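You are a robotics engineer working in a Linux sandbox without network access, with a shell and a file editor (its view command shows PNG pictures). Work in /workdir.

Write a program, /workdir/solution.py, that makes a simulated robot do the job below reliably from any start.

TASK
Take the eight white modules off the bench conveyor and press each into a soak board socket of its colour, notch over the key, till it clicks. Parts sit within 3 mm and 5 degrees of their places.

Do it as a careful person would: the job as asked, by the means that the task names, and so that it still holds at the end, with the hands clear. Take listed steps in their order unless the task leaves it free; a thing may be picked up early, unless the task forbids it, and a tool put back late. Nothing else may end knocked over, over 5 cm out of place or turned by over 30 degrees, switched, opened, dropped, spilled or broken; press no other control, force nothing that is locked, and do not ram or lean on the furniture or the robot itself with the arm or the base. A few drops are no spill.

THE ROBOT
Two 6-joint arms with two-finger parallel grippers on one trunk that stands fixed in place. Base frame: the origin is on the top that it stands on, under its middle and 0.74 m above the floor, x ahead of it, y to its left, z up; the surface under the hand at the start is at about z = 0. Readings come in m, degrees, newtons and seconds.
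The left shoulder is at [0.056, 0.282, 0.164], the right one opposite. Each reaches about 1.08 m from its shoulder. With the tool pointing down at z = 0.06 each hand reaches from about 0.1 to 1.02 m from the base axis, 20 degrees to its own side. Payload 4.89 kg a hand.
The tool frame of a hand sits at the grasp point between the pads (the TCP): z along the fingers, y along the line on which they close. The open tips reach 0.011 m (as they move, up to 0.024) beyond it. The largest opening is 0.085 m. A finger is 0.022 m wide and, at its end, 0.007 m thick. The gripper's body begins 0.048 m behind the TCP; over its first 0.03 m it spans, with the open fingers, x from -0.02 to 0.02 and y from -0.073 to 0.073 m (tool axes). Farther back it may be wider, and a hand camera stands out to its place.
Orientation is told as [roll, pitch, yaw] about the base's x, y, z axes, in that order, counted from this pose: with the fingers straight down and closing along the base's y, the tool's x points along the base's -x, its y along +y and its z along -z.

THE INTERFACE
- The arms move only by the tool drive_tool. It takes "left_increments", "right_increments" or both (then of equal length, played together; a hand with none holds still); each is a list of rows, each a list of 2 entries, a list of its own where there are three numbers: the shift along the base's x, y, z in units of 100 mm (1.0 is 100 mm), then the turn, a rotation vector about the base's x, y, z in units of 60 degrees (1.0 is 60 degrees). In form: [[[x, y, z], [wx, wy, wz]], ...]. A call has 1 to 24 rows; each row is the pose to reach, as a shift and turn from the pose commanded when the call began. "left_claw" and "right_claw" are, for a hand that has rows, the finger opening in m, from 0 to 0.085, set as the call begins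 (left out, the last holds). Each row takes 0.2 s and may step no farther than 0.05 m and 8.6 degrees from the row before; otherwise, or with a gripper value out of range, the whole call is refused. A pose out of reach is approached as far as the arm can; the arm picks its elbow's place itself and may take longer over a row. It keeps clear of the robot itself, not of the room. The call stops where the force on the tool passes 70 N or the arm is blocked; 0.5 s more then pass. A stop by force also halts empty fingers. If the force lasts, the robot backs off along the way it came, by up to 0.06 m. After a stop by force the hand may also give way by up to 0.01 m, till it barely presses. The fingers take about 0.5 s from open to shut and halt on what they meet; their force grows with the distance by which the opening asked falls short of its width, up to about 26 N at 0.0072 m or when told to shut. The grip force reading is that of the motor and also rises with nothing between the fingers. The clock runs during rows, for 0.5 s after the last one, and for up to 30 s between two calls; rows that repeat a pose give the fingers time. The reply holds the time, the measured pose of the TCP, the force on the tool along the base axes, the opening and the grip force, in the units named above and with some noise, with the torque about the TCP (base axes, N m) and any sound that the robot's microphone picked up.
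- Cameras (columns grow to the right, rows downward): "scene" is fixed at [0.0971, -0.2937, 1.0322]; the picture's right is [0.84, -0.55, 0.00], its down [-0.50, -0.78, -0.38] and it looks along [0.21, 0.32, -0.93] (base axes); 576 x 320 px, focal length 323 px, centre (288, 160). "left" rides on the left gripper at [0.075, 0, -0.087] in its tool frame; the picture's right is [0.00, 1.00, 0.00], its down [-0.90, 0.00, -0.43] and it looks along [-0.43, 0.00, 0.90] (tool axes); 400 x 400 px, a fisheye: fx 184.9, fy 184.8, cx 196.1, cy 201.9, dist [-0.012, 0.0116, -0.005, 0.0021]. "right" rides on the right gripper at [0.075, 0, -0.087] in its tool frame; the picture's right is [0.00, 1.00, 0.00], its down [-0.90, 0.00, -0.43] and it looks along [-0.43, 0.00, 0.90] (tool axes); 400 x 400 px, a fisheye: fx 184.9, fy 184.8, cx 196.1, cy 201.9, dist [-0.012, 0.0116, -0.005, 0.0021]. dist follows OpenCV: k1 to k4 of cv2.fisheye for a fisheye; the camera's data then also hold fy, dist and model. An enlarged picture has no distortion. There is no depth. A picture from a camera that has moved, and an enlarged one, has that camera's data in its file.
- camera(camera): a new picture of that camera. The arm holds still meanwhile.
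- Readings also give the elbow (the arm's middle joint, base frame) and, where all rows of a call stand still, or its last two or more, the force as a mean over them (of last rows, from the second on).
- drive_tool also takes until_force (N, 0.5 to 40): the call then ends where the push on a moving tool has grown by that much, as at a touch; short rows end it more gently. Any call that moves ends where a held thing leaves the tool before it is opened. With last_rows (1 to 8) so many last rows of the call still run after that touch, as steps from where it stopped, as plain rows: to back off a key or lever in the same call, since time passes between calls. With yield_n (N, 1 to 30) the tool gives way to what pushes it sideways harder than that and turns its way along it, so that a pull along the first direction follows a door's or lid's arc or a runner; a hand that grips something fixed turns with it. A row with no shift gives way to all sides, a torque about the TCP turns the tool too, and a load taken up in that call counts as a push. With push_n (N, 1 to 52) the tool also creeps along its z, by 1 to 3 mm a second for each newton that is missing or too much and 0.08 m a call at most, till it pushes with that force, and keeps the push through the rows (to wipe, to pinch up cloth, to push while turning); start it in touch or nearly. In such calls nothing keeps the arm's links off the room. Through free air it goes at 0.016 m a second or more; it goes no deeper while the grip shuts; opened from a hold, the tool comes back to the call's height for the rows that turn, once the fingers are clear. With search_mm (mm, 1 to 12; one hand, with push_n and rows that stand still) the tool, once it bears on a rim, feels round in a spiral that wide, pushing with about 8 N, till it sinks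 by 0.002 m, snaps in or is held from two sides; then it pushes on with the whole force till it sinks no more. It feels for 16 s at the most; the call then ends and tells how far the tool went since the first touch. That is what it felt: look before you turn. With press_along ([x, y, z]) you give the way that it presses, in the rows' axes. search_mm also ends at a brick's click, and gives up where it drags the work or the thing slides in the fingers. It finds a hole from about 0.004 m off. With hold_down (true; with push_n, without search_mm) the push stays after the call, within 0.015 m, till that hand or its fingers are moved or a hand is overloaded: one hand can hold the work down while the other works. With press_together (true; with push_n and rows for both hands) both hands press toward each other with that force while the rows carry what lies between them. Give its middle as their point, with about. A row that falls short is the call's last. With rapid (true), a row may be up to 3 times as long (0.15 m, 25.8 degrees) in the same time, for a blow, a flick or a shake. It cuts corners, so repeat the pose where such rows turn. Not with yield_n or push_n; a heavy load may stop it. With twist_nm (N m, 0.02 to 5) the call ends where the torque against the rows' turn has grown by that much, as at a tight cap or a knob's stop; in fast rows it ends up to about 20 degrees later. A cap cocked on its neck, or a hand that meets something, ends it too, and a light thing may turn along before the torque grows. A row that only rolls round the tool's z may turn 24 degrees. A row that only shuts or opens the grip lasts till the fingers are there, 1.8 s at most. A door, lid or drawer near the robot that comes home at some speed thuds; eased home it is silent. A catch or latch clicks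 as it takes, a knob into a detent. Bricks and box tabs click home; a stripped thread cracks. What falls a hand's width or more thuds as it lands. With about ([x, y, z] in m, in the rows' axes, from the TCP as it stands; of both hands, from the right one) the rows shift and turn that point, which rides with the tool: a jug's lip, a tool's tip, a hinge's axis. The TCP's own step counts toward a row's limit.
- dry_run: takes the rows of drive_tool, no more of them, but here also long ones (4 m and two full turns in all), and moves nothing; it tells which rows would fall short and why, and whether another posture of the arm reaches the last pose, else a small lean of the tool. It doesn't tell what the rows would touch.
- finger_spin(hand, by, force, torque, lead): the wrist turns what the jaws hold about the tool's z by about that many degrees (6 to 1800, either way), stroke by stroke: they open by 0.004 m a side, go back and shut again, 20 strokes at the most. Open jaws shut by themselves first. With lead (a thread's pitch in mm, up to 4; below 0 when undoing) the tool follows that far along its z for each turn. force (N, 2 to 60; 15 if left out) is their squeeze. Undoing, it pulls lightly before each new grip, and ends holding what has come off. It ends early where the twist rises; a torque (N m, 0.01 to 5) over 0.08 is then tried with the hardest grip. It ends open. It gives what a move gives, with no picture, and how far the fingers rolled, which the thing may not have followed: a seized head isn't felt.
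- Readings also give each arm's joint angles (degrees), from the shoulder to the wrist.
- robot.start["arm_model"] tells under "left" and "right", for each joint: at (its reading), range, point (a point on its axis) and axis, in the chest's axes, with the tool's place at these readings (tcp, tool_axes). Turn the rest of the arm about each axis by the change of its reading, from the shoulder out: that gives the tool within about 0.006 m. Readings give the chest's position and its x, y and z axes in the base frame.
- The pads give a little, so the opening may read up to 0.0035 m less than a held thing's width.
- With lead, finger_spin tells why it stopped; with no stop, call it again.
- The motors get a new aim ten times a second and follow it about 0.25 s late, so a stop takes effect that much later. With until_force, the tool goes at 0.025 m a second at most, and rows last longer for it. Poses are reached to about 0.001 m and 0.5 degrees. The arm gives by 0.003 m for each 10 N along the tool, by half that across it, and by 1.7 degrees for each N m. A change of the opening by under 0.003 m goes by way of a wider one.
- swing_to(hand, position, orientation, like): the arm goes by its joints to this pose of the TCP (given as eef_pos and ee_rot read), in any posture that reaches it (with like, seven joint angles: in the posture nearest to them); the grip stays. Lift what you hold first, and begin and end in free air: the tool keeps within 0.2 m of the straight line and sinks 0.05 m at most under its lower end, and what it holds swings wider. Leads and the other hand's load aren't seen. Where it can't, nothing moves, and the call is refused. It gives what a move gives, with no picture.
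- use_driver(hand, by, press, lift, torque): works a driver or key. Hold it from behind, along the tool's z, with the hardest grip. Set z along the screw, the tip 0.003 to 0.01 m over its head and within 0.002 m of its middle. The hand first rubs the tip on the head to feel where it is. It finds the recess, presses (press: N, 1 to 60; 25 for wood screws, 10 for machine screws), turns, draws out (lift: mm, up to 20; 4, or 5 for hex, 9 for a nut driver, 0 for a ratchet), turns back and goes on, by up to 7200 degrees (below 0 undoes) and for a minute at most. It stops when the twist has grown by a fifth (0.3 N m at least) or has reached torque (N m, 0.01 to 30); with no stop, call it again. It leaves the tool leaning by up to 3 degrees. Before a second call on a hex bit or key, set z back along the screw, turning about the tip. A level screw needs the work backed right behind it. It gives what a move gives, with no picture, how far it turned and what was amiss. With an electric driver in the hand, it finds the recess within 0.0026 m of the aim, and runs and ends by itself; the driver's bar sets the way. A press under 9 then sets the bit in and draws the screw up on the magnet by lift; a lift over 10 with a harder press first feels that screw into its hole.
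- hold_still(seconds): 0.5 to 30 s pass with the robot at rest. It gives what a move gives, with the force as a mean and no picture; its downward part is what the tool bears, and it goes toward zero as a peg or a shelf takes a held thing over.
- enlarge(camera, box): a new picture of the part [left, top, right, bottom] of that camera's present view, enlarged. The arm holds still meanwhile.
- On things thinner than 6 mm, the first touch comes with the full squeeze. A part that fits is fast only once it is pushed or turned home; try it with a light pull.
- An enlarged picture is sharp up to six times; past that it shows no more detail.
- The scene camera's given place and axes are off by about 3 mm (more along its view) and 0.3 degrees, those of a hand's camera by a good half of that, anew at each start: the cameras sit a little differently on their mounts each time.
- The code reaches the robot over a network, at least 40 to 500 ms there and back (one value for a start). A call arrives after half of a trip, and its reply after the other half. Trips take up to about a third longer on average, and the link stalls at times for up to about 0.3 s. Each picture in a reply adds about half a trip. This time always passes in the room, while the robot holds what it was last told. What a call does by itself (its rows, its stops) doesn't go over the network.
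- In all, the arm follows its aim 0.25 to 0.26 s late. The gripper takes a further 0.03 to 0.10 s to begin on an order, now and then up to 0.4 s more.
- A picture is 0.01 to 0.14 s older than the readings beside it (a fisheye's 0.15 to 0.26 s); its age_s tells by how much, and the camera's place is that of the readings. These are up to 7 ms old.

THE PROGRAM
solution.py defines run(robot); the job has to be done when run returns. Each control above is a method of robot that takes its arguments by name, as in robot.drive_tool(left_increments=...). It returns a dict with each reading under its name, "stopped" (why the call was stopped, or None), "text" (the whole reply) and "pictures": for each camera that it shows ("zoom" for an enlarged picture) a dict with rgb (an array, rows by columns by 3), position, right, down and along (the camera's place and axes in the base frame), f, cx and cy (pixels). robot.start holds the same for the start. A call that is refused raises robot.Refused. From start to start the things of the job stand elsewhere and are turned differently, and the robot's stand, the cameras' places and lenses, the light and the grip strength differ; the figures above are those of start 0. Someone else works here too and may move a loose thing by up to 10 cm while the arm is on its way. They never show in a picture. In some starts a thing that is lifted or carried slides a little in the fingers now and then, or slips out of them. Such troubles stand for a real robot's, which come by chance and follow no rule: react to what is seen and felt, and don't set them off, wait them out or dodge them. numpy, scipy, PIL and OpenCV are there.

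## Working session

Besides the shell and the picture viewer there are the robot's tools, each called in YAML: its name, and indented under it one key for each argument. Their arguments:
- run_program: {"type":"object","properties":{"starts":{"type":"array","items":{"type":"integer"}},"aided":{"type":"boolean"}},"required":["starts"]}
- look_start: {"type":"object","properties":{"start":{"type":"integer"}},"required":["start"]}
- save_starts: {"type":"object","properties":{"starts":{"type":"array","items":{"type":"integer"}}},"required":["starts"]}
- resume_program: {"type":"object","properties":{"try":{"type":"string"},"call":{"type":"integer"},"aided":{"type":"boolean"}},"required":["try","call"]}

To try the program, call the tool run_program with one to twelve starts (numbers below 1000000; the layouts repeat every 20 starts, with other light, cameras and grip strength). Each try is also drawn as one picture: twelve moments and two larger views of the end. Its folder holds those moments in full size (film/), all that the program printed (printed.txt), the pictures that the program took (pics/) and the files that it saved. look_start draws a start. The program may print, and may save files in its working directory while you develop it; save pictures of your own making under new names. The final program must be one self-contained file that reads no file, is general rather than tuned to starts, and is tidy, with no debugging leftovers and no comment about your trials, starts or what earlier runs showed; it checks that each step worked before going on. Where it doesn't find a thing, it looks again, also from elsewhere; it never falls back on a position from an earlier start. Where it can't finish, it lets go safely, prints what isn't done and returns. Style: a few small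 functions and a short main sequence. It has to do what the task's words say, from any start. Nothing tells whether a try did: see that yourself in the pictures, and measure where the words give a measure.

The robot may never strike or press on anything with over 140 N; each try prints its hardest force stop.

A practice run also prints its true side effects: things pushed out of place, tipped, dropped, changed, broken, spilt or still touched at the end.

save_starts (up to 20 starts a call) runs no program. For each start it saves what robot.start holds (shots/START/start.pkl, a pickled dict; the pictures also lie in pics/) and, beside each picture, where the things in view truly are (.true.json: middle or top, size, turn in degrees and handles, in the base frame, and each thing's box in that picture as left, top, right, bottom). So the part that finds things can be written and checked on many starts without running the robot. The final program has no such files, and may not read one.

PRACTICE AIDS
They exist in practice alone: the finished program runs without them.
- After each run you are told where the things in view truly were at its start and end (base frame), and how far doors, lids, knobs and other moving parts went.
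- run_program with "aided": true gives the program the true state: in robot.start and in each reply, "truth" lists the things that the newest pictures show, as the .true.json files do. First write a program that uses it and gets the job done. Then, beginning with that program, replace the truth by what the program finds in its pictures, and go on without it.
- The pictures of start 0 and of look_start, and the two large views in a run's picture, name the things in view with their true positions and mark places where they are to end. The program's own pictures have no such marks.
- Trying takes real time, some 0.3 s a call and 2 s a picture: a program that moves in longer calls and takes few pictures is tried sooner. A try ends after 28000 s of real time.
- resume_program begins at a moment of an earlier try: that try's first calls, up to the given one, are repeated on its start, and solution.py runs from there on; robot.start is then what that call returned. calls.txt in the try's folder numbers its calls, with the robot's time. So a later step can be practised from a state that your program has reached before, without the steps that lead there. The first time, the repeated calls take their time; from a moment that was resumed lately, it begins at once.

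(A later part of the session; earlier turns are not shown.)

```bash
cd /workdir && ls runs runs/007_start0 && cut -c1-260 runs/007_start0/printed.txt | sed -n 20,110p
```

```text
runs:
002_start0
003_start0
004_start0
005_start1
006_start1
007_start0

runs/007_start0:
006_locate_board.pkl
008_measure_board.pkl
009_measure_board.pkl
011_measure_board.pkl
012_measure_board.pkl
015_measure_board.pkl
016_measure_board.pkl
021_measure_board.pkl
022_measure_board.pkl
024_measure_board.pkl
025_measure_board.pkl
028_measure_board.pkl
029_measure_board.pkl
031_survey.pkl
033_survey.pkl
037_inspect.pkl
048_inspect.pkl
071_inspect.pkl
085_inspect.pkl
094_inspect.pkl
117_inspect.pkl
128_inspect.pkl
142_inspect.pkl
164_inspect.pkl
calls.txt
film
film.png
pics
printed.txt
solution.py
19 t=41.5 l measure_board>travel>move  p=[318.6  -2.4 140.5] r=[-0.2, 0.1, 0.0] F=[0.2, -0.3, 0.7] w=0.0853
20 t=44.2 l measure_board>travel>move  p=[ 334.4 -246.3  143.7] r=[0.3, 19.9, 0.1] F=[0.3, 0.0, 0.0] w=0.0853
21 enlarge measure_board>look_closely
22 enlarge measure_board>look_closely
23 t=50.4 l measure_board>travel>move  p=[ 284.4 -254.3  144.5] r=[-0.2, 0.2, 90.0] F=[0.0, 0.0, -0.6] w=0.0853
24 enlarge measure_board>look_closely
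25 enlarge measure_board>look_closely
26 t=56.5 l measure_board>travel>move  p=[ 283.5 -250.6  146.9] r=[0.1, -0.3, -23.1] F=[0.0, -0.2, 0.1] w=0.0853
27 t=60.0 l measure_board>travel>move  p=[ 284.4 -252.5  144.9] r=[-0.2, 0.1, -89.9] F=[1.1, -0.3, 0.0] w=0.0853
28 enlarge measure_board>look_closely
29 enlarge measure_board>look_closely
[-1.87  0.3   0.32 -0.91  2.    0.97] [array([ 320.8 , -359.92,   25.35]), array([ 248.78, -360.07,   25.35]), array([ 248.67, -286.03,   25.35]), array([ 320.72, -285.93,   25.35]), array([ 248.55, -211.97,   25.35]), array([ 320.55, -211.92,   25.35]), array
30 t=65.6 l survey>travel>move {'left_claw': 0.085} p=[338.2  91.7 169.7] r=[0.2, 0.0, -0.2] F=[0.0, -0.1, -0.3] w=0.0853
31 camera survey>look
32 t=69.2 l survey>travel>move {'left_claw': 0.085} p=[341.  329.3 171.2] r=[-0.3, -0.1, 0.3] F=[-1.1, -0.1, 0.6] w=0.0853
33 camera survey>look
survey [('blue', array([0.25, 0.11, 0.07])), ('orange', array([0.31, 0.35, 0.07])), ('purple', array([0.27, 0.04, 0.07])), ('orange', array([0.24, 0.37, 0.07])), ('green', array([0.33, 0.1 , 0.07])), ('blue', array([0.26, 0.27, 0.07])), ('purple', array([0.34,
34 dry left every row is in reach
35 dry left every row is in reach
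36 t=73.1 l pick>travel>move {'left_claw': 0.045} p=[312.1 353.3 120.5] r=[0.8, 0.2, 37.8] F=[0.1, 0.1, -0.5] w=0.0453
37 enlarge pick>inspect>look_closely
38 t=74.7 l pick>move  p=[312.4 354.9 103.3] r=[0.4, 0.1, 38.2] F=[0.3, -0.4, 0.4] w=0.0453
39 t=75.7 l pick>settle>move  p=[312.1 354.3 101. ] r=[-0.1, -0.2, 38.2] F=[0.2, 0.6, 0.3] w=0.0453
40 t=77.3 l pick>move {'until_force': 6} p=[311.6 355.1  82.2] r=[0.1, -0.5, 38.2] F=[0.1, 0.5, 1.1] w=0.0453
41 t=78.3 l pick>settle>move  p=[311.5 355.3  83.2] r=[-0.1, -0.1, 38.2] F=[-0.2, -0.1, -0.8] w=0.0453
42 t=79.3 l pick>settle>move  p=[311.7 353.8  84.1] r=[0.4, 0.1, 37.7] F=[0.0, -0.2, 0.1] w=0.0453
43 t=81.3 l pick>grip {'left_claw': 0} p=[311.8 353.9  84.2] r=[0.4, 0.1, 37.7] F=[1.0, 0.2, -0.1] w=0.0341
44 t=82.5 l insert>travel>move  p=[311.4 353.7 122.8] r=[0.4, 0.1, 37.7] F=[-0.7, -0.2, -0.3] w=0.0341
45 t=87.8 l insert>travel>move  p=[ 321.4 -251.4  119.1] r=[-0.2, -0.2, -70.1] F=[-0.6, 0.2, -0.5] w=0.0341
46 t=89.4 l insert>travel>move  p=[ 319.1 -357.6  122. ] r=[0.1, 0.0, -89.9] F=[-0.3, -0.1, -0.1] w=0.0341
47 t=90.6 l insert>move  p=[ 321.4 -361.7   80.2] r=[0.1, -0.1, -89.9] F=[0.8, -0.1, -0.3] w=0.0341
48 enlarge insert>inspect>look_closely
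  NOTE grip [ 1.14  0.26 10.76] [ 0.48  0.15 -0.21]
49 t=92.2 l insert>move  p=[ 321.  -360.1   75.3] err=[-0.06  0.96 13.2 ] r=[0.4, 0.4, -90.3] F=[0.5, 0.0, 0.0] w=0.0341
50 t=93.2 l insert>settle>move  p=[ 321.7 -362.6   75.1] err=[ 0.64 -1.54 13.  ] r=[0.8, 0.1, -90.3] F=[-0.6, 0.0, -0.7] w=0.0341
51 t=94.2 l insert>settle>move  p=[ 319.9 -361.6   73.3] err=[-1.16 -0.54 11.2 ] r=[0.1, 0.0, -89.9] F=[0.2, 0.4, -0.6] w=0.0341
52 t=95.3 l insert>settle>move  p=[ 322.1 -360.7   74.4] err=[ 1.04  0.36 12.3 ] r=[0.8, 0.1, -90.3] F=[0.0, -0.5, 0.2] w=0.0341
53 t=96.3 l insert>settle>move  p=[ 320.4 -361.    73.9] err=[-0.66  0.06 11.8 ] r=[0.4, 0.4, -90.4] F=[0.0, 0.2, -0.8] w=0.0341
54 t=97.3 l insert>settle>move  p=[ 320.5 -361.    74.9] err=[-0.56  0.06 12.8 ] r=[0.1, 0.0, -89.9] F=[-0.3, 0.5, -0.3] w=0.0341
55 t=98.3 l insert>move {'until_force': 6} p=[ 320.8 -361.2   70.6] err=[-0.26 -0.14  8.5 ] r=[0.7, 0.1, -89.9] F=[-3.1, -0.2, 0.7] w=0.0341
56 t=99.3 l insert>move {'until_force': 6} p=[ 320.9 -361.3   69.3] err=[-0.16 -0.24  7.2 ] r=[0.5, 0.2, -90.3] F=[-3.9, 2.7, 2.3] w=0.0341
57 t=100.7 l insert>move {'until_force': 6} p=[ 320.9 -361.    66.2] err=[-0.16  0.06  4.1 ] r=[0.5, 0.1, -90.3] F=[-1.3, 0.3, -2.2] w=0.0341 stopped in row 1 (left hand): the force on the tool changed by as much as was asked; the commanded pose now lies on th
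58 t=102.1 l insert  p=[ 321.  -361.1   66.2] err=[-0.06 -0.04  4.1 ] r=[0.5, 0.2, -90.4] F=[-3.5, 1.7, -0.5] w=0.0341
59 t=103.5 l insert  p=[ 321.1 -361.1   66.2] err=[ 0.04 -0.04  4.1 ] r=[0.3, 0.2, -90.4] F=[-5.8, 1.9, 5.1] w=0.0341
60 t=105.0 l insert  p=[ 321.1 -361.1   66.2] err=[ 0.04 -0.04  4.1 ] r=[0.3, 0.2, -90.4] F=[-7.4, 3.8, 7.7] w=0.0341
61 t=106.5 l insert  p=[ 321.1 -361.1   66.1] err=[ 0.04 -0.04  4.  ] r=[0.3, 0.2, -90.4] F=[-6.4, 4.3, 9.5] w=0.0341
62 t=108.0 l insert  p=[ 320.8 -361.3   63.4] err=[-0.26 -0.24  1.3 ] r=[0.4, 0.1, -90.4] F=[-5.0, 3.1, 7.7] w=0.0341
63 t=109.4 l insert  p=[ 320.9 -361.1   62. ] err=[-0.16 -0.04 -0.1 ] r=[0.4, 0.1, -90.4] F=[-5.5, 2.5, 7.7] w=0.0341 heard: snap
64 t=110.8 l insert  p=[ 320.9 -361.1   62. ] err=[-0.16 -0.04 -0.1 ] r=[0.4, 0.1, -90.4] F=[-5.5, 3.2, 11.4] w=0.0341
65 t=112.3 l insert  p=[ 320.9 -361.1   62. ] err=[-0.16 -0.04 -0.1 ] r=[0.4, 0.1, -90.4] F=[-5.5, 3.8, 12.7] w=0.0341
66 t=113.7 l insert  p=[ 321.  -361.1   62. ] err=[-0.06 -0.04 -0.1 ] r=[0.4, 0.0, -90.4] F=[-5.3, -1.2, 4.6] w=0.0341
67 t=115.1 l insert  p=[ 321.  -361.1   62. ] err=[-0.06 -0.04 -0.1 ] r=[0.4, 0.1, -90.4] F=[-4.3, 0.7, 3.1] w=0.0341
68 t=116.6 l insert  p=[ 320.9 -361.1   62. ] err=[-0.16 -0.04 -0.1 ] r=[0.4, 0.1, -90.4] F=[-3.2, 1.5, 3.6] w=0.0341
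69 t=118.4 l insert>grip {'left_claw': 0.045} p=[ 320.9 -361.1   62. ] err=[-0.16 -0.04 -0.1 ] r=[0.3, 0.0, -90.4] F=[0.1, 0.4, -0.3] w=0.0449
70 t=119.6 l insert>move  p=[ 323.  -362.2   92.9] err=[ 1.94 -1.14 30.8 ] r=[0.6, 0.5, -90.4] F=[0.1, -0.4, -0.1] w=0.0449
71 enlarge insert>inspect>look_closely
  NOTE seated [ 0.4  -0.15  0.02] [-0.27 -2.56 -0.32]
72 dry left left hand would fall short: row 2, 3 (row 2: the arm would meet the robot's body; short by 0.012 m and 2.0 deg
73 dry left left hand would fall short: row 2, 3 (row 2: the arm would meet the robot's body; short by 0.035 m and 9.0 deg
74 dry left left hand would fall short: row 3 (row 3: the arm would meet the robot's body; short by 0.004 m and 0.0 degree
75 dry left left hand would fall short: row 2, 3 (row 2: the arm would meet the robot's body; short by 0.06 m and 12.0 deg
76 dry left left hand would fall short: row 2, 3 (row 2: the arm would meet the robot's body; short by 0.078 m and 21.0 de
77 dry left left hand would fall short: row 3 (row 3: the arm would meet the robot's body; short by 0.004 m and 0.0 degree
78 dry left every row is in reach
79 dry left left hand would fall short: row 2, 3 (row 2: joint 6 at its end (1 is at the shoulder); short by 0.037 m and 2
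80 dry left left hand would fall short: row 2, 3 (row 2: joint 6 at its end (1 is at the shoulder); short by 0.03 m and 40
81 dry left every row is in reach
82 dry left every row is in reach
83 t=125.0 l pick>travel>move  p=[ 322.9 -360.6  123.2] r=[0.6, 0.4, -90.4] F=[-0.8, 0.8, -0.6] w=0.0449
84 t=129.4 l pick>travel>move {'left_claw': 0.045} p=[250.9 112.7 122.6] r=[0.0, -2.7, -92.5] F=[-0.4, -0.5, -0.6] w=0.0449
85 enlarge pick>inspect>look_closely
86 t=131.0 l pick>move  p=[252.6 112.7 103.9] r=[-0.2, -0.4, -93.3] F=[0.0, -0.5, 0.0] w=0.0449
87 t=132.1 l pick>settle>move  p=[251.1 113.5 100.1] r=[0.1, 0.1, -92.8] F=[0.0, -0.3, -0.3] w=0.0449
88 t=133.6 l pick>move {'until_force': 6} p=[251.2 112.5  84.9] r=[0.1, -0.3, -92.8] F=[0.7, 0.2, 0.4] w=0.0449
89 t=134.6 l pick>settle>move  p=[251.5 113.4  82.4] r=[0.1, -0.3, -92.8] F=[-0.4, -0.7, 0.1] w=0.0449
90 t=136.1 l pick>grip {'left_claw': 0} p=[251.5 113.4  82.8] r=[0.1, -0.4, -92.8] F=[-0.5, 0.7, -0.8] w=0.0343
91 t=137.3 l insert>travel>move  p=[251.8 114.2 120.7] r=[0.1, -0.4, -92.8] F=[0.5, 0.8, -1.0] w=0.0343
92 t=141.6 l insert>travel>move  p=[ 249.3 -361.3  119.6] r=[0.1, 0.0, -90.2] F=[-0.5, 0.3, -0.2] w=0.0343
93 t=142.8 l insert>move  p=[ 249.6 -360.    81.1] r=[0.0, 0.0, -90.2] F=[-0.2, 0.2, 0.5] w=0.0343
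94 enlarge insert>inspect>look_closely
  NOTE grip [-0.39  0.28  9.53] [ 0.03 -0.24  0.11]
95 t=144.3 l insert>move  p=[ 248.3 -359.    73.1] err=[-0.75  0.68 12.23] r=[0.0, 0.0, -89.7] F=[-1.2, 0.5, -1.1] w=0.0343
96 t=145.4 l insert>settle>move  p=[ 249.  -360.1   73.6] err=[-0.05 -0.42 12.73] r=[-0.2, -0.4, -89.7] F=[-0.6, -0.2, 0.1] w=0.0343
97 t=146.4 l insert>settle>move  p=[ 249.4 -359.4   73.6] err=[ 0.35  0.28 12.73] r=[0.1, 0.0, -89.7] F=[-0.7, -0.2, -0.7] w=0.0343
98 t=147.4 l insert>settle>move  p=[ 248.5 -359.9   72.7] err=[-0.55 -0.22 11.83] r=[0.1, -0.4, -90.0] F=[0.1, -0.3, -0.3] w=0.0343
99 t=148.5 l insert>settle>move  p=[ 249.3 -360.5   72.7] err=[ 0.25 -0.82 11.83] r=[0.1, -0.3, -90.0] F=[-0.3, 0.2, 0.1] w=0.0343
100 t=149.5 l insert>settle>move  p=[ 249.9 -359.8   73.4] err=[ 0.85 -0.12 12.53] r=[0.1, -0.3, -89.5] F=[0.2, 0.1, 0.1] w=0.0343
101 t=150.6 l insert>move {'until_force': 6} p=[ 248.9 -359.4   71. ] err=[-0.15  0.28 10.13] r=[-0.2, 0.0, -90.0] F=[3.1, 1.1, 1.7] w=0.0343
102 t=152.0 l insert>move {'until_force': 6} p=[ 248.9 -359.6   68.4] err=[-0.15  0.08  7.53] r=[0.3, -0.3, -90.0] F=[0.5, 0.2, 1.1] w=0.0343 stopped in row 1 (left hand): the force on the tool changed by as much as was asked; the commanded pose now lies on th
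103 t=153.2 l insert>move {'until_force': 6} p=[ 249.2 -359.6   66.8] err=[0.15 0.08 5.93] r=[-0.1, -0.1, -90.0] F=[0.1, -1.2, -2.4] w=0.0343 stopped in row 1 (left hand): the force on the tool changed by as much as was asked; the commanded pose now lies on th
104 t=154.6 l insert  p=[ 249.2 -359.6   66.8] err=[0.15 0.08 5.93] r=[-0.1, 0.0, -90.0] F=[0.0, 0.3, -0.9] w=0.0343
```

View /workdir/runs/007_start0/film.png

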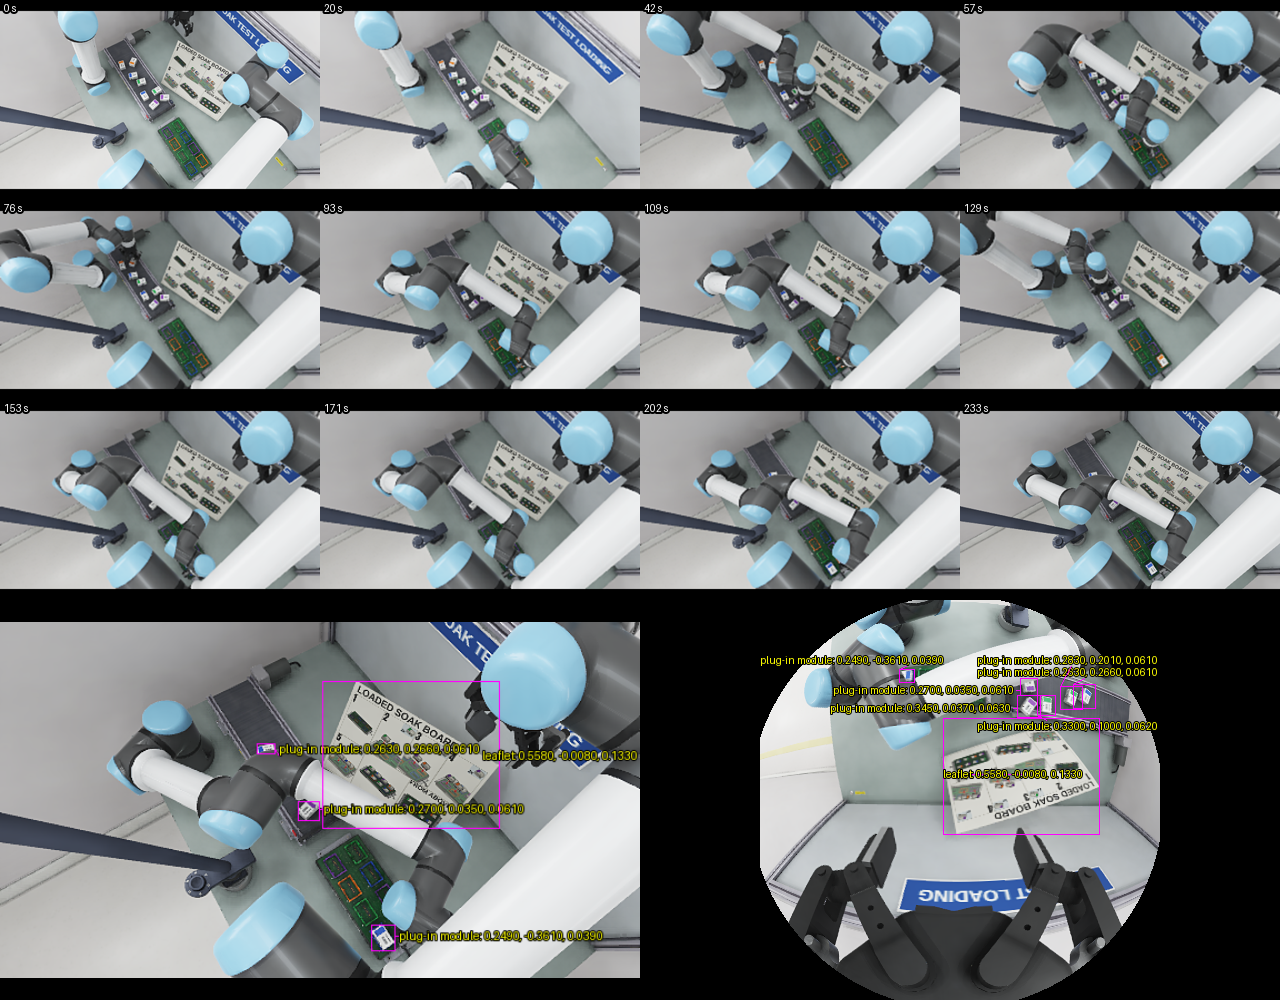

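```bash
cd /workdir && cut -c1-230 runs/007_start0/printed.txt | sed -n 111,200p; cat mont.py; cat t1.py; ls runs/007_start0/pics
```

```text
105 t=156.1 l insert  p=[ 249.2 -359.7   66.8] err=[ 0.15 -0.02  5.93] r=[0.0, 0.1, -90.0] F=[1.3, 4.4, 4.0] w=0.0343
106 t=157.5 l insert  p=[ 249.2 -359.8   66.8] err=[ 0.15 -0.12  5.93] r=[0.0, 0.1, -90.0] F=[0.1, 4.5, 6.0] w=0.0343
107 t=158.9 l insert  p=[ 249.  -359.4   65.7] err=[-0.05  0.28  4.83] r=[-0.1, 0.0, -90.0] F=[-1.3, 2.9, 7.4] w=0.0343
108 t=160.3 l insert  p=[ 249.  -359.4   64.1] err=[-0.05  0.28  3.23] r=[-0.1, -0.1, -90.0] F=[-1.6, 2.6, 7.6] w=0.0343 heard: snap
109 t=161.8 l insert  p=[ 249.2 -359.4   63.7] err=[0.15 0.28 2.83] r=[-0.1, -0.2, -90.0] F=[-0.6, 2.7, 9.4] w=0.0343
110 t=163.2 l insert  p=[ 249.2 -359.3   63.5] err=[0.15 0.38 2.63] r=[-0.1, -0.5, -90.0] F=[-1.7, 6.3, 14.2] w=0.0343
111 t=164.6 l insert  p=[ 249.3 -359.2   63.2] err=[0.25 0.48 2.33] r=[-0.2, -0.5, -90.1] F=[-6.2, 6.1, 15.1] w=0.0343
112 t=166.1 l insert  p=[ 249.2 -359.2   63.2] err=[0.15 0.48 2.33] r=[-0.2, -0.5, -90.1] F=[-2.2, -0.2, 5.4] w=0.0343
113 t=167.5 l insert  p=[ 249.2 -359.2   63.2] err=[0.15 0.48 2.33] r=[-0.2, -0.5, -90.1] F=[-2.5, -0.4, 3.9] w=0.0343
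114 t=169.0 l insert  p=[ 249.2 -359.2   63.3] err=[0.15 0.48 2.43] r=[-0.1, -0.5, -90.1] F=[0.8, 2.0, 5.1] w=0.0343
115 t=171.0 l insert>grip {'left_claw': 0.045} p=[ 249.2 -359.1   63.2] err=[0.15 0.58 2.33] r=[-0.1, -0.5, -90.1] F=[0.1, 0.2, -0.4] w=0.0449
116 t=172.2 l insert>move  p=[ 248.9 -357.9   93. ] err=[-0.15  1.78 32.13] r=[0.2, -0.1, -89.6] F=[0.1, -0.4, -0.7] w=0.0449
117 enlarge insert>inspect>look_closely
  NOTE seated [-0.27  0.02  0.15] [-0.07  0.08 -0.06]
118 dry left left hand would fall short: row 2, 3 (row 2: the arm would meet the robot's body; short by 0.015 m and 3.0 deg
119 dry left left hand would fall short: row 2, 3 (row 2: the arm would meet the robot's body; short by 0.028 m and 8.0 deg
120 dry left left hand would fall short: row 3 (row 3: the arm would meet the robot's body; short by 0.004 m and 0.0 degree
121 dry left left hand would fall short: row 2, 3 (row 2: the arm would meet the robot's body; short by 0.061 m and 12.0 de
122 dry left left hand would fall short: row 2, 3 (row 2: the arm would meet the robot's body; short by 0.076 m and 20.0 de
123 dry left every row is in reach
124 dry left every row is in reach
125 t=176.3 l pick>travel>move  p=[ 247.8 -358.7  121.8] r=[0.2, -0.1, -89.6] F=[0.0, -0.7, -0.4] w=0.0449
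126 t=181.6 l pick>travel>move {'left_claw': 0.045} p=[240.6 253.8 123. ] r=[-0.6, 11.6, -101.9] F=[0.6, 0.6, 0.6] w=0.0449
127 t=183.4 l pick>travel>move {'left_claw': 0.045} p=[240.2 368.5 123.3] r=[-0.1, 13.3, -103.8] F=[-1.0, -0.3, -1.0] w=0.0449
128 enlarge pick>inspect>look_closely
129 t=184.9 l pick>move  p=[238.4 365.8 102.8] r=[-0.1, 15.2, -103.7] F=[0.0, -0.3, -0.1] w=0.0449
130 t=185.9 l pick>settle>move  p=[239.5 367.8  99.6] r=[0.2, 14.6, -103.7] F=[0.7, 0.4, -0.4] w=0.0449
131 t=187.2 l pick>move {'until_force': 6} p=[239.8 367.6  88.5] r=[0.0, 14.9, -103.4] F=[0.0, -0.7, 0.0] w=0.0449 left hand out of reach, approached as far as the arm can: row 1 (row 1: the arm would meet the robot's body; short 
132 t=188.3 l pick>settle>move  p=[239.8 367.5  88.6] r=[0.0, 14.9, -103.4] F=[1.2, -0.4, 0.6] w=0.0449 left hand out of reach, approached as far as the arm can: row 1 (row 1: the arm would meet the robot's body; short by 0.006 m 
133 t=189.3 l pick>settle>move  p=[239.7 367.5  88.6] r=[0.0, 14.9, -103.4] F=[-1.0, 0.0, 0.2] w=0.0449 left hand out of reach, approached as far as the arm can: row 1 (row 1: the arm would meet the robot's body; short by 0.006 m 
134 t=190.3 l pick>settle>move  p=[239.7 367.5  88.6] r=[0.0, 14.9, -103.4] F=[-0.3, 0.3, -0.6] w=0.0449 left hand out of reach, approached as far as the arm can: row 1 (row 1: the arm would meet the robot's body; short by 0.006 m
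135 t=191.4 l pick>settle>move  p=[239.8 367.5  88.6] r=[0.0, 14.9, -103.4] F=[0.3, -0.8, 0.1] w=0.0449 left hand out of reach, approached as far as the arm can: row 1 (row 1: the arm would meet the robot's body; short by 0.006 m 
136 t=192.4 l pick>settle>move  p=[239.8 367.5  88.6] r=[0.0, 14.9, -103.4] F=[0.4, 0.4, -0.2] w=0.0449 left hand out of reach, approached as far as the arm can: row 1 (row 1: the arm would meet the robot's body; short by 0.005 m 
137 t=193.9 l pick>grip {'left_claw': 0} p=[239.7 367.4  88.8] r=[0.0, 15.0, -103.4] F=[-0.8, 0.2, 0.7] w=0.0341
138 t=195.1 l insert>travel>move  p=[240.  368.  121.9] r=[0.0, 14.9, -103.4] F=[0.2, 0.1, -0.8] w=0.0341
139 t=200.3 l insert>travel>move  p=[ 306.6 -231.2  121.3] r=[0.0, 15.2, -92.8] F=[0.1, -0.5, -0.6] w=0.0341
140 t=202.2 l insert>travel>move  p=[ 319.7 -363.5  123.1] r=[0.0, 15.0, -89.7] F=[-0.2, 0.0, -0.3] w=0.0341
141 t=203.5 l insert>move  p=[ 320.1 -366.4   88.5] r=[0.2, 15.1, -89.7] F=[-0.5, 5.8, 22.8] w=0.0341
142 enlarge insert>inspect>look_closely
  NOTE grip [ 5.99  0.15 11.11] [ 0.51 15.04 -0.16]
143 t=205.1 l insert>move  p=[ 321.3 -367.8   75.9] err=[ 0.34 -1.89 13.44] r=[0.3, 14.5, -90.4] F=[-0.8, -0.6, 23.3] w=0.0341
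144 t=206.1 l insert>settle>move  p=[ 320.9 -367.6   75.2] err=[-0.06 -1.69 12.74] r=[0.4, 14.6, -90.2] F=[-0.9, -7.1, 24.8] w=0.0341
145 t=207.1 l insert>settle>move  p=[ 320.8 -367.5   75.2] err=[-0.16 -1.59 12.74] r=[0.4, 14.7, -90.2] F=[-2.0, -10.2, 21.5] w=0.0341
146 t=208.1 l insert>settle>move  p=[ 320.7 -367.1   74.7] err=[-0.26 -1.19 12.24] r=[0.7, 14.9, -89.8] F=[-3.5, -11.2, 23.6] w=0.0341
147 t=209.3 l insert>settle>move  p=[ 320.8 -366.2   74. ] err=[-0.16 -0.29 11.54] r=[0.6, 14.9, -89.8] F=[-3.8, -13.6, 20.6] w=0.0341
148 t=210.3 l insert>move {'until_force': 6} p=[ 321.  -364.9   72.3] err=[0.04 1.01 9.84] r=[0.5, 15.1, -90.2] F=[-2.0, -9.4, 22.3] w=0.0341
149 t=211.6 l insert>move {'until_force': 6} p=[ 320.7 -363.9   69. ] err=[-0.26  2.01  6.54] r=[0.7, 15.8, -90.2] F=[0.1, -1.6, -2.3] w=0.0341 stopped in row 1 (left hand): the force on the tool changed by as much as was asked; t
150 t=212.8 l insert>move {'until_force': 6} p=[ 320.9 -364.    69. ] err=[-0.06  1.91  6.54] r=[0.5, 15.7, -90.3] F=[0.7, 0.0, 0.7] w=0.0341 stopped in row 1 (left hand): the force on the tool changed by as much as was asked; the
151 t=214.3 l insert  p=[ 320.8 -364.    68.9] err=[-0.16  1.91  6.44] r=[0.5, 15.7, -90.2] F=[-2.1, 5.4, 3.9] w=0.0341
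152 t=215.7 l insert  p=[ 320.8 -363.9   69. ] err=[-0.16  2.01  6.54] r=[0.6, 15.5, -90.2] F=[-0.5, -0.5, 2.5] w=0.0341
153 t=217.3 l insert  p=[ 320.8 -364.    68.9] err=[-0.16  1.91  6.44] r=[0.6, 15.5, -90.2] F=[-0.2, 2.8, 8.5] w=0.0341
154 t=218.8 l insert  p=[ 320.9 -364.    68.9] err=[-0.06  1.91  6.44] r=[0.5, 15.6, -90.3] F=[-2.9, 3.6, 11.5] w=0.0341
155 t=220.2 l insert  p=[ 320.9 -363.9   68.9] err=[-0.06  2.01  6.44] r=[0.5, 15.5, -90.3] F=[-0.8, 2.2, 13.0] w=0.0341
156 t=221.6 l insert  p=[ 320.8 -364.    68.9] err=[-0.16  1.91  6.44] r=[0.5, 15.5, -90.2] F=[-0.4, 6.0, 16.9] w=0.0341
157 t=223.1 l insert  p=[ 320.8 -364.    68.8] err=[-0.16  1.91  6.34] r=[0.5, 15.5, -90.2] F=[-0.4, 6.0, 17.9] w=0.0341
158 t=224.5 l insert  p=[ 320.8 -364.    68.8] err=[-0.16  1.91  6.34] r=[0.6, 15.5, -90.2] F=[-0.7, 6.7, 22.4] w=0.0341
159 t=225.9 l insert  p=[ 320.8 -364.    68.8] err=[-0.16  1.91  6.34] r=[0.6, 15.5, -90.2] F=[0.6, 3.3, 7.0] w=0.0341
160 t=227.4 l insert  p=[ 320.8 -364.    68.8] err=[-0.16  1.91  6.34] r=[0.6, 15.5, -90.2] F=[0.8, 3.8, 6.6] w=0.0341
161 t=228.8 l insert  p=[ 320.8 -364.    68.8] err=[-0.16  1.91  6.34] r=[0.6, 15.5, -90.2] F=[0.8, 3.8, 11.1] w=0.0341
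162 t=230.7 l insert>grip {'left_claw': 0.045} p=[ 320.8 -364.    68.8] err=[-0.16  1.91  6.34] r=[0.6, 15.5, -90.2] F=[0.3, 0.3, -0.5] w=0.0451
163 t=231.9 l insert>move  p=[ 319.4 -366.    93.6] err=[-1.56 -0.09 31.14] r=[0.3, 15.0, -90.3] F=[0.3, -0.1, -0.3] w=0.0451
164 enlarge insert>inspect>look_closely
Traceback (most recent call last):
  File "solution.py", line 547, in run
    def run(robot): real_run(Spy(robot))
                    ~~~~~~~~^^^^^^^^^^^^
  File "solution.py", line 516, in run
    if pick(hand, module, grip) and insert(hand, hand.sockets[i], grip):
                                    ~~~~~~^^^^^^^^^^^^^^^^^^^^^^^^^^^^^
  File "solution.py", line 494, in insert
    note('seated', np.linalg.inv(seat) @ module.pose, None)
                                         ^^^^^^^^^^^
AttributeError: 'NoneType' object has no attribute 'pose'
import sys
from PIL import Image
out,cols,sc=sys.argv[1],int(sys.argv[2]),float(sys.argv[3])
ims=[Image.open(f).convert('RGB') for f in sys.argv[4:]]
ims=[i.resize((int(i.width*sc),int(i.height*sc)),Image.BICUBIC) for i in ims]
w=max(i.width for i in ims);h=max(i.height for i in ims)
M=Image.new('RGB',(w*cols,h*((len(ims)+cols-1)//cols)))
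for k,i in enumerate(ims): M.paste(i,((k%cols)*w,(k//cols)*h))
M.save(out)
from part1 import *
import pickle,glob,time,truth
from PIL import Image
np.set_printoptions(precision=2,suppress=True,linewidth=150)
def draw(v,ms,sc=2):
    im=cv2.resize(v.rgb,None,fx=sc,fy=sc,interpolation=cv2.INTER_CUBIC)
    for m in ms:
        for p in v.pixels(place(m.pose,module_edges(m.pose,v.position)[0])): cv2.circle(im,tuple(int(round(a)) for a in (p+.5)*sc-.5),1,(255,0,0),-1)
    return im
def cmp(m,T):
    c=place(m.pose,[0,0,-.013]); t=min(T,key=lambda t:np.linalg.norm(c-t['centre']))
    return f"{m.colour:7s} {c*1000} err {(c-t['centre'])*1000} yaw {(yaw_of(m.pose)-t['yaw']+180)%360-180:.1f} tilt {tilt_of(m.pose):.1f}/{t['tilt']}"
if __name__=='__main__':
    T=truth.mods(0); ims=[]
    for f in ['002_start0/01_left','002_start0/03_right','002_start0/05_left']:
        v=View(list(pickle.load(open(f'runs/{f}.pkl','rb'))['pictures'].values())[0]); t=time.time()
        ms=find_modules(v,frame([.3,v.position[1],.074]),[.2,.3],.001,.05); print(f,time.time()-t)
        for m in ms: print(cmp(m,T))
        ims.append(draw(v,ms,1.5))
    for f in sorted(glob.glob('runs/003_start0/*_m.pkl')):
        v=View(list(pickle.load(open(f,'rb'))['pictures'].values())[0]); t=time.time()
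        ms=find_modules(v,frame([.283,.2,.074]),[.06,.06],.0004,.3); print(f,time.time()-t)
        for m in ms: print(cmp(m,T))
    for f in sorted(glob.glob('runs/004_start0/*_held.pkl')+glob.glob('runs/004_start0/*_in.pkl')):
        d=pickle.load(open(f,'rb'));v=View(d['pictures']['zoom']); t=time.time()
        ms=find_modules(v,frame(np.array(d['pose'][0])-[0,0,.008]),[.08,.08],.0004,.3); print(f,time.time()-t)
        tool=frame(d['pose'][0],d['pose'][1][2])
        for m in ms: h=np.linalg.inv(tool)@m.pose; print(cmp(m,d['truth']),'| held',h[:3,3]*1000,Rotation.from_matrix(h[:3,:3]).as_euler('xyz',degrees=True))
        ims.append(draw(v,ms,1.5))
    ims+=[ims[0]*0]*(-len(ims)%4)
    Image.fromarray(np.vstack([np.hstack(ims[i:i+4]) for i in range(0,len(ims),4)])).save('v/a.png')
000_left.json
000_left.png
000_right.json
000_right.png
000_scene.json
000_scene.png
008_right.json
008_right.png
010_zoom.json
010_zoom.png
011_zoom.json
011_zoom.png
014_zoom.json
014_zoom.png
015_zoom.json
015_zoom.png
019_zoom.json
019_zoom.png
020_zoom.json
020_zoom.png
027_zoom.json
027_zoom.png
028_zoom.json
028_zoom.png
031_zoom.json
031_zoom.png
032_zoom.json
032_zoom.png
036_zoom.json
036_zoom.png
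037_zoom.json
037_zoom.png
040_left.json
040_left.png
042_left.json
042_left.png
047_zoom.json
047_zoom.png
061_zoom.json
061_zoom.png
089_zoom.json
089_zoom.png
105_zoom.json
105_zoom.png
115_zoom.json
115_zoom.png
142_zoom.json
142_zoom.png
154_zoom.json
154_zoom.png
170_zoom.json
170_zoom.png
194_zoom.json
194_zoom.png
```

```bash
cd /workdir && python mont.py v/a.png 3 1 runs/007_start0/pics/{047,061,089,105,115,142,154,170,194}_zoom.png && cat runs/007_start0/pics/061_zoom.json; nproc; free -g
```

```text
{"position": [0.3208, -0.2854, 0.1674], "right": [1.0, 0.0038, 0.0008], "down": [0.0031, -0.9025, 0.4306], "along": [0.0024, -0.4306, -0.9025], "f": 710.6, "cx": 200.3, "cy": 90.8, "age_s": 0.182}2
               total        used        free      shared  buff/cache   available
Mem:               3           0           3           0           0           3
Swap:              0           0           0
```

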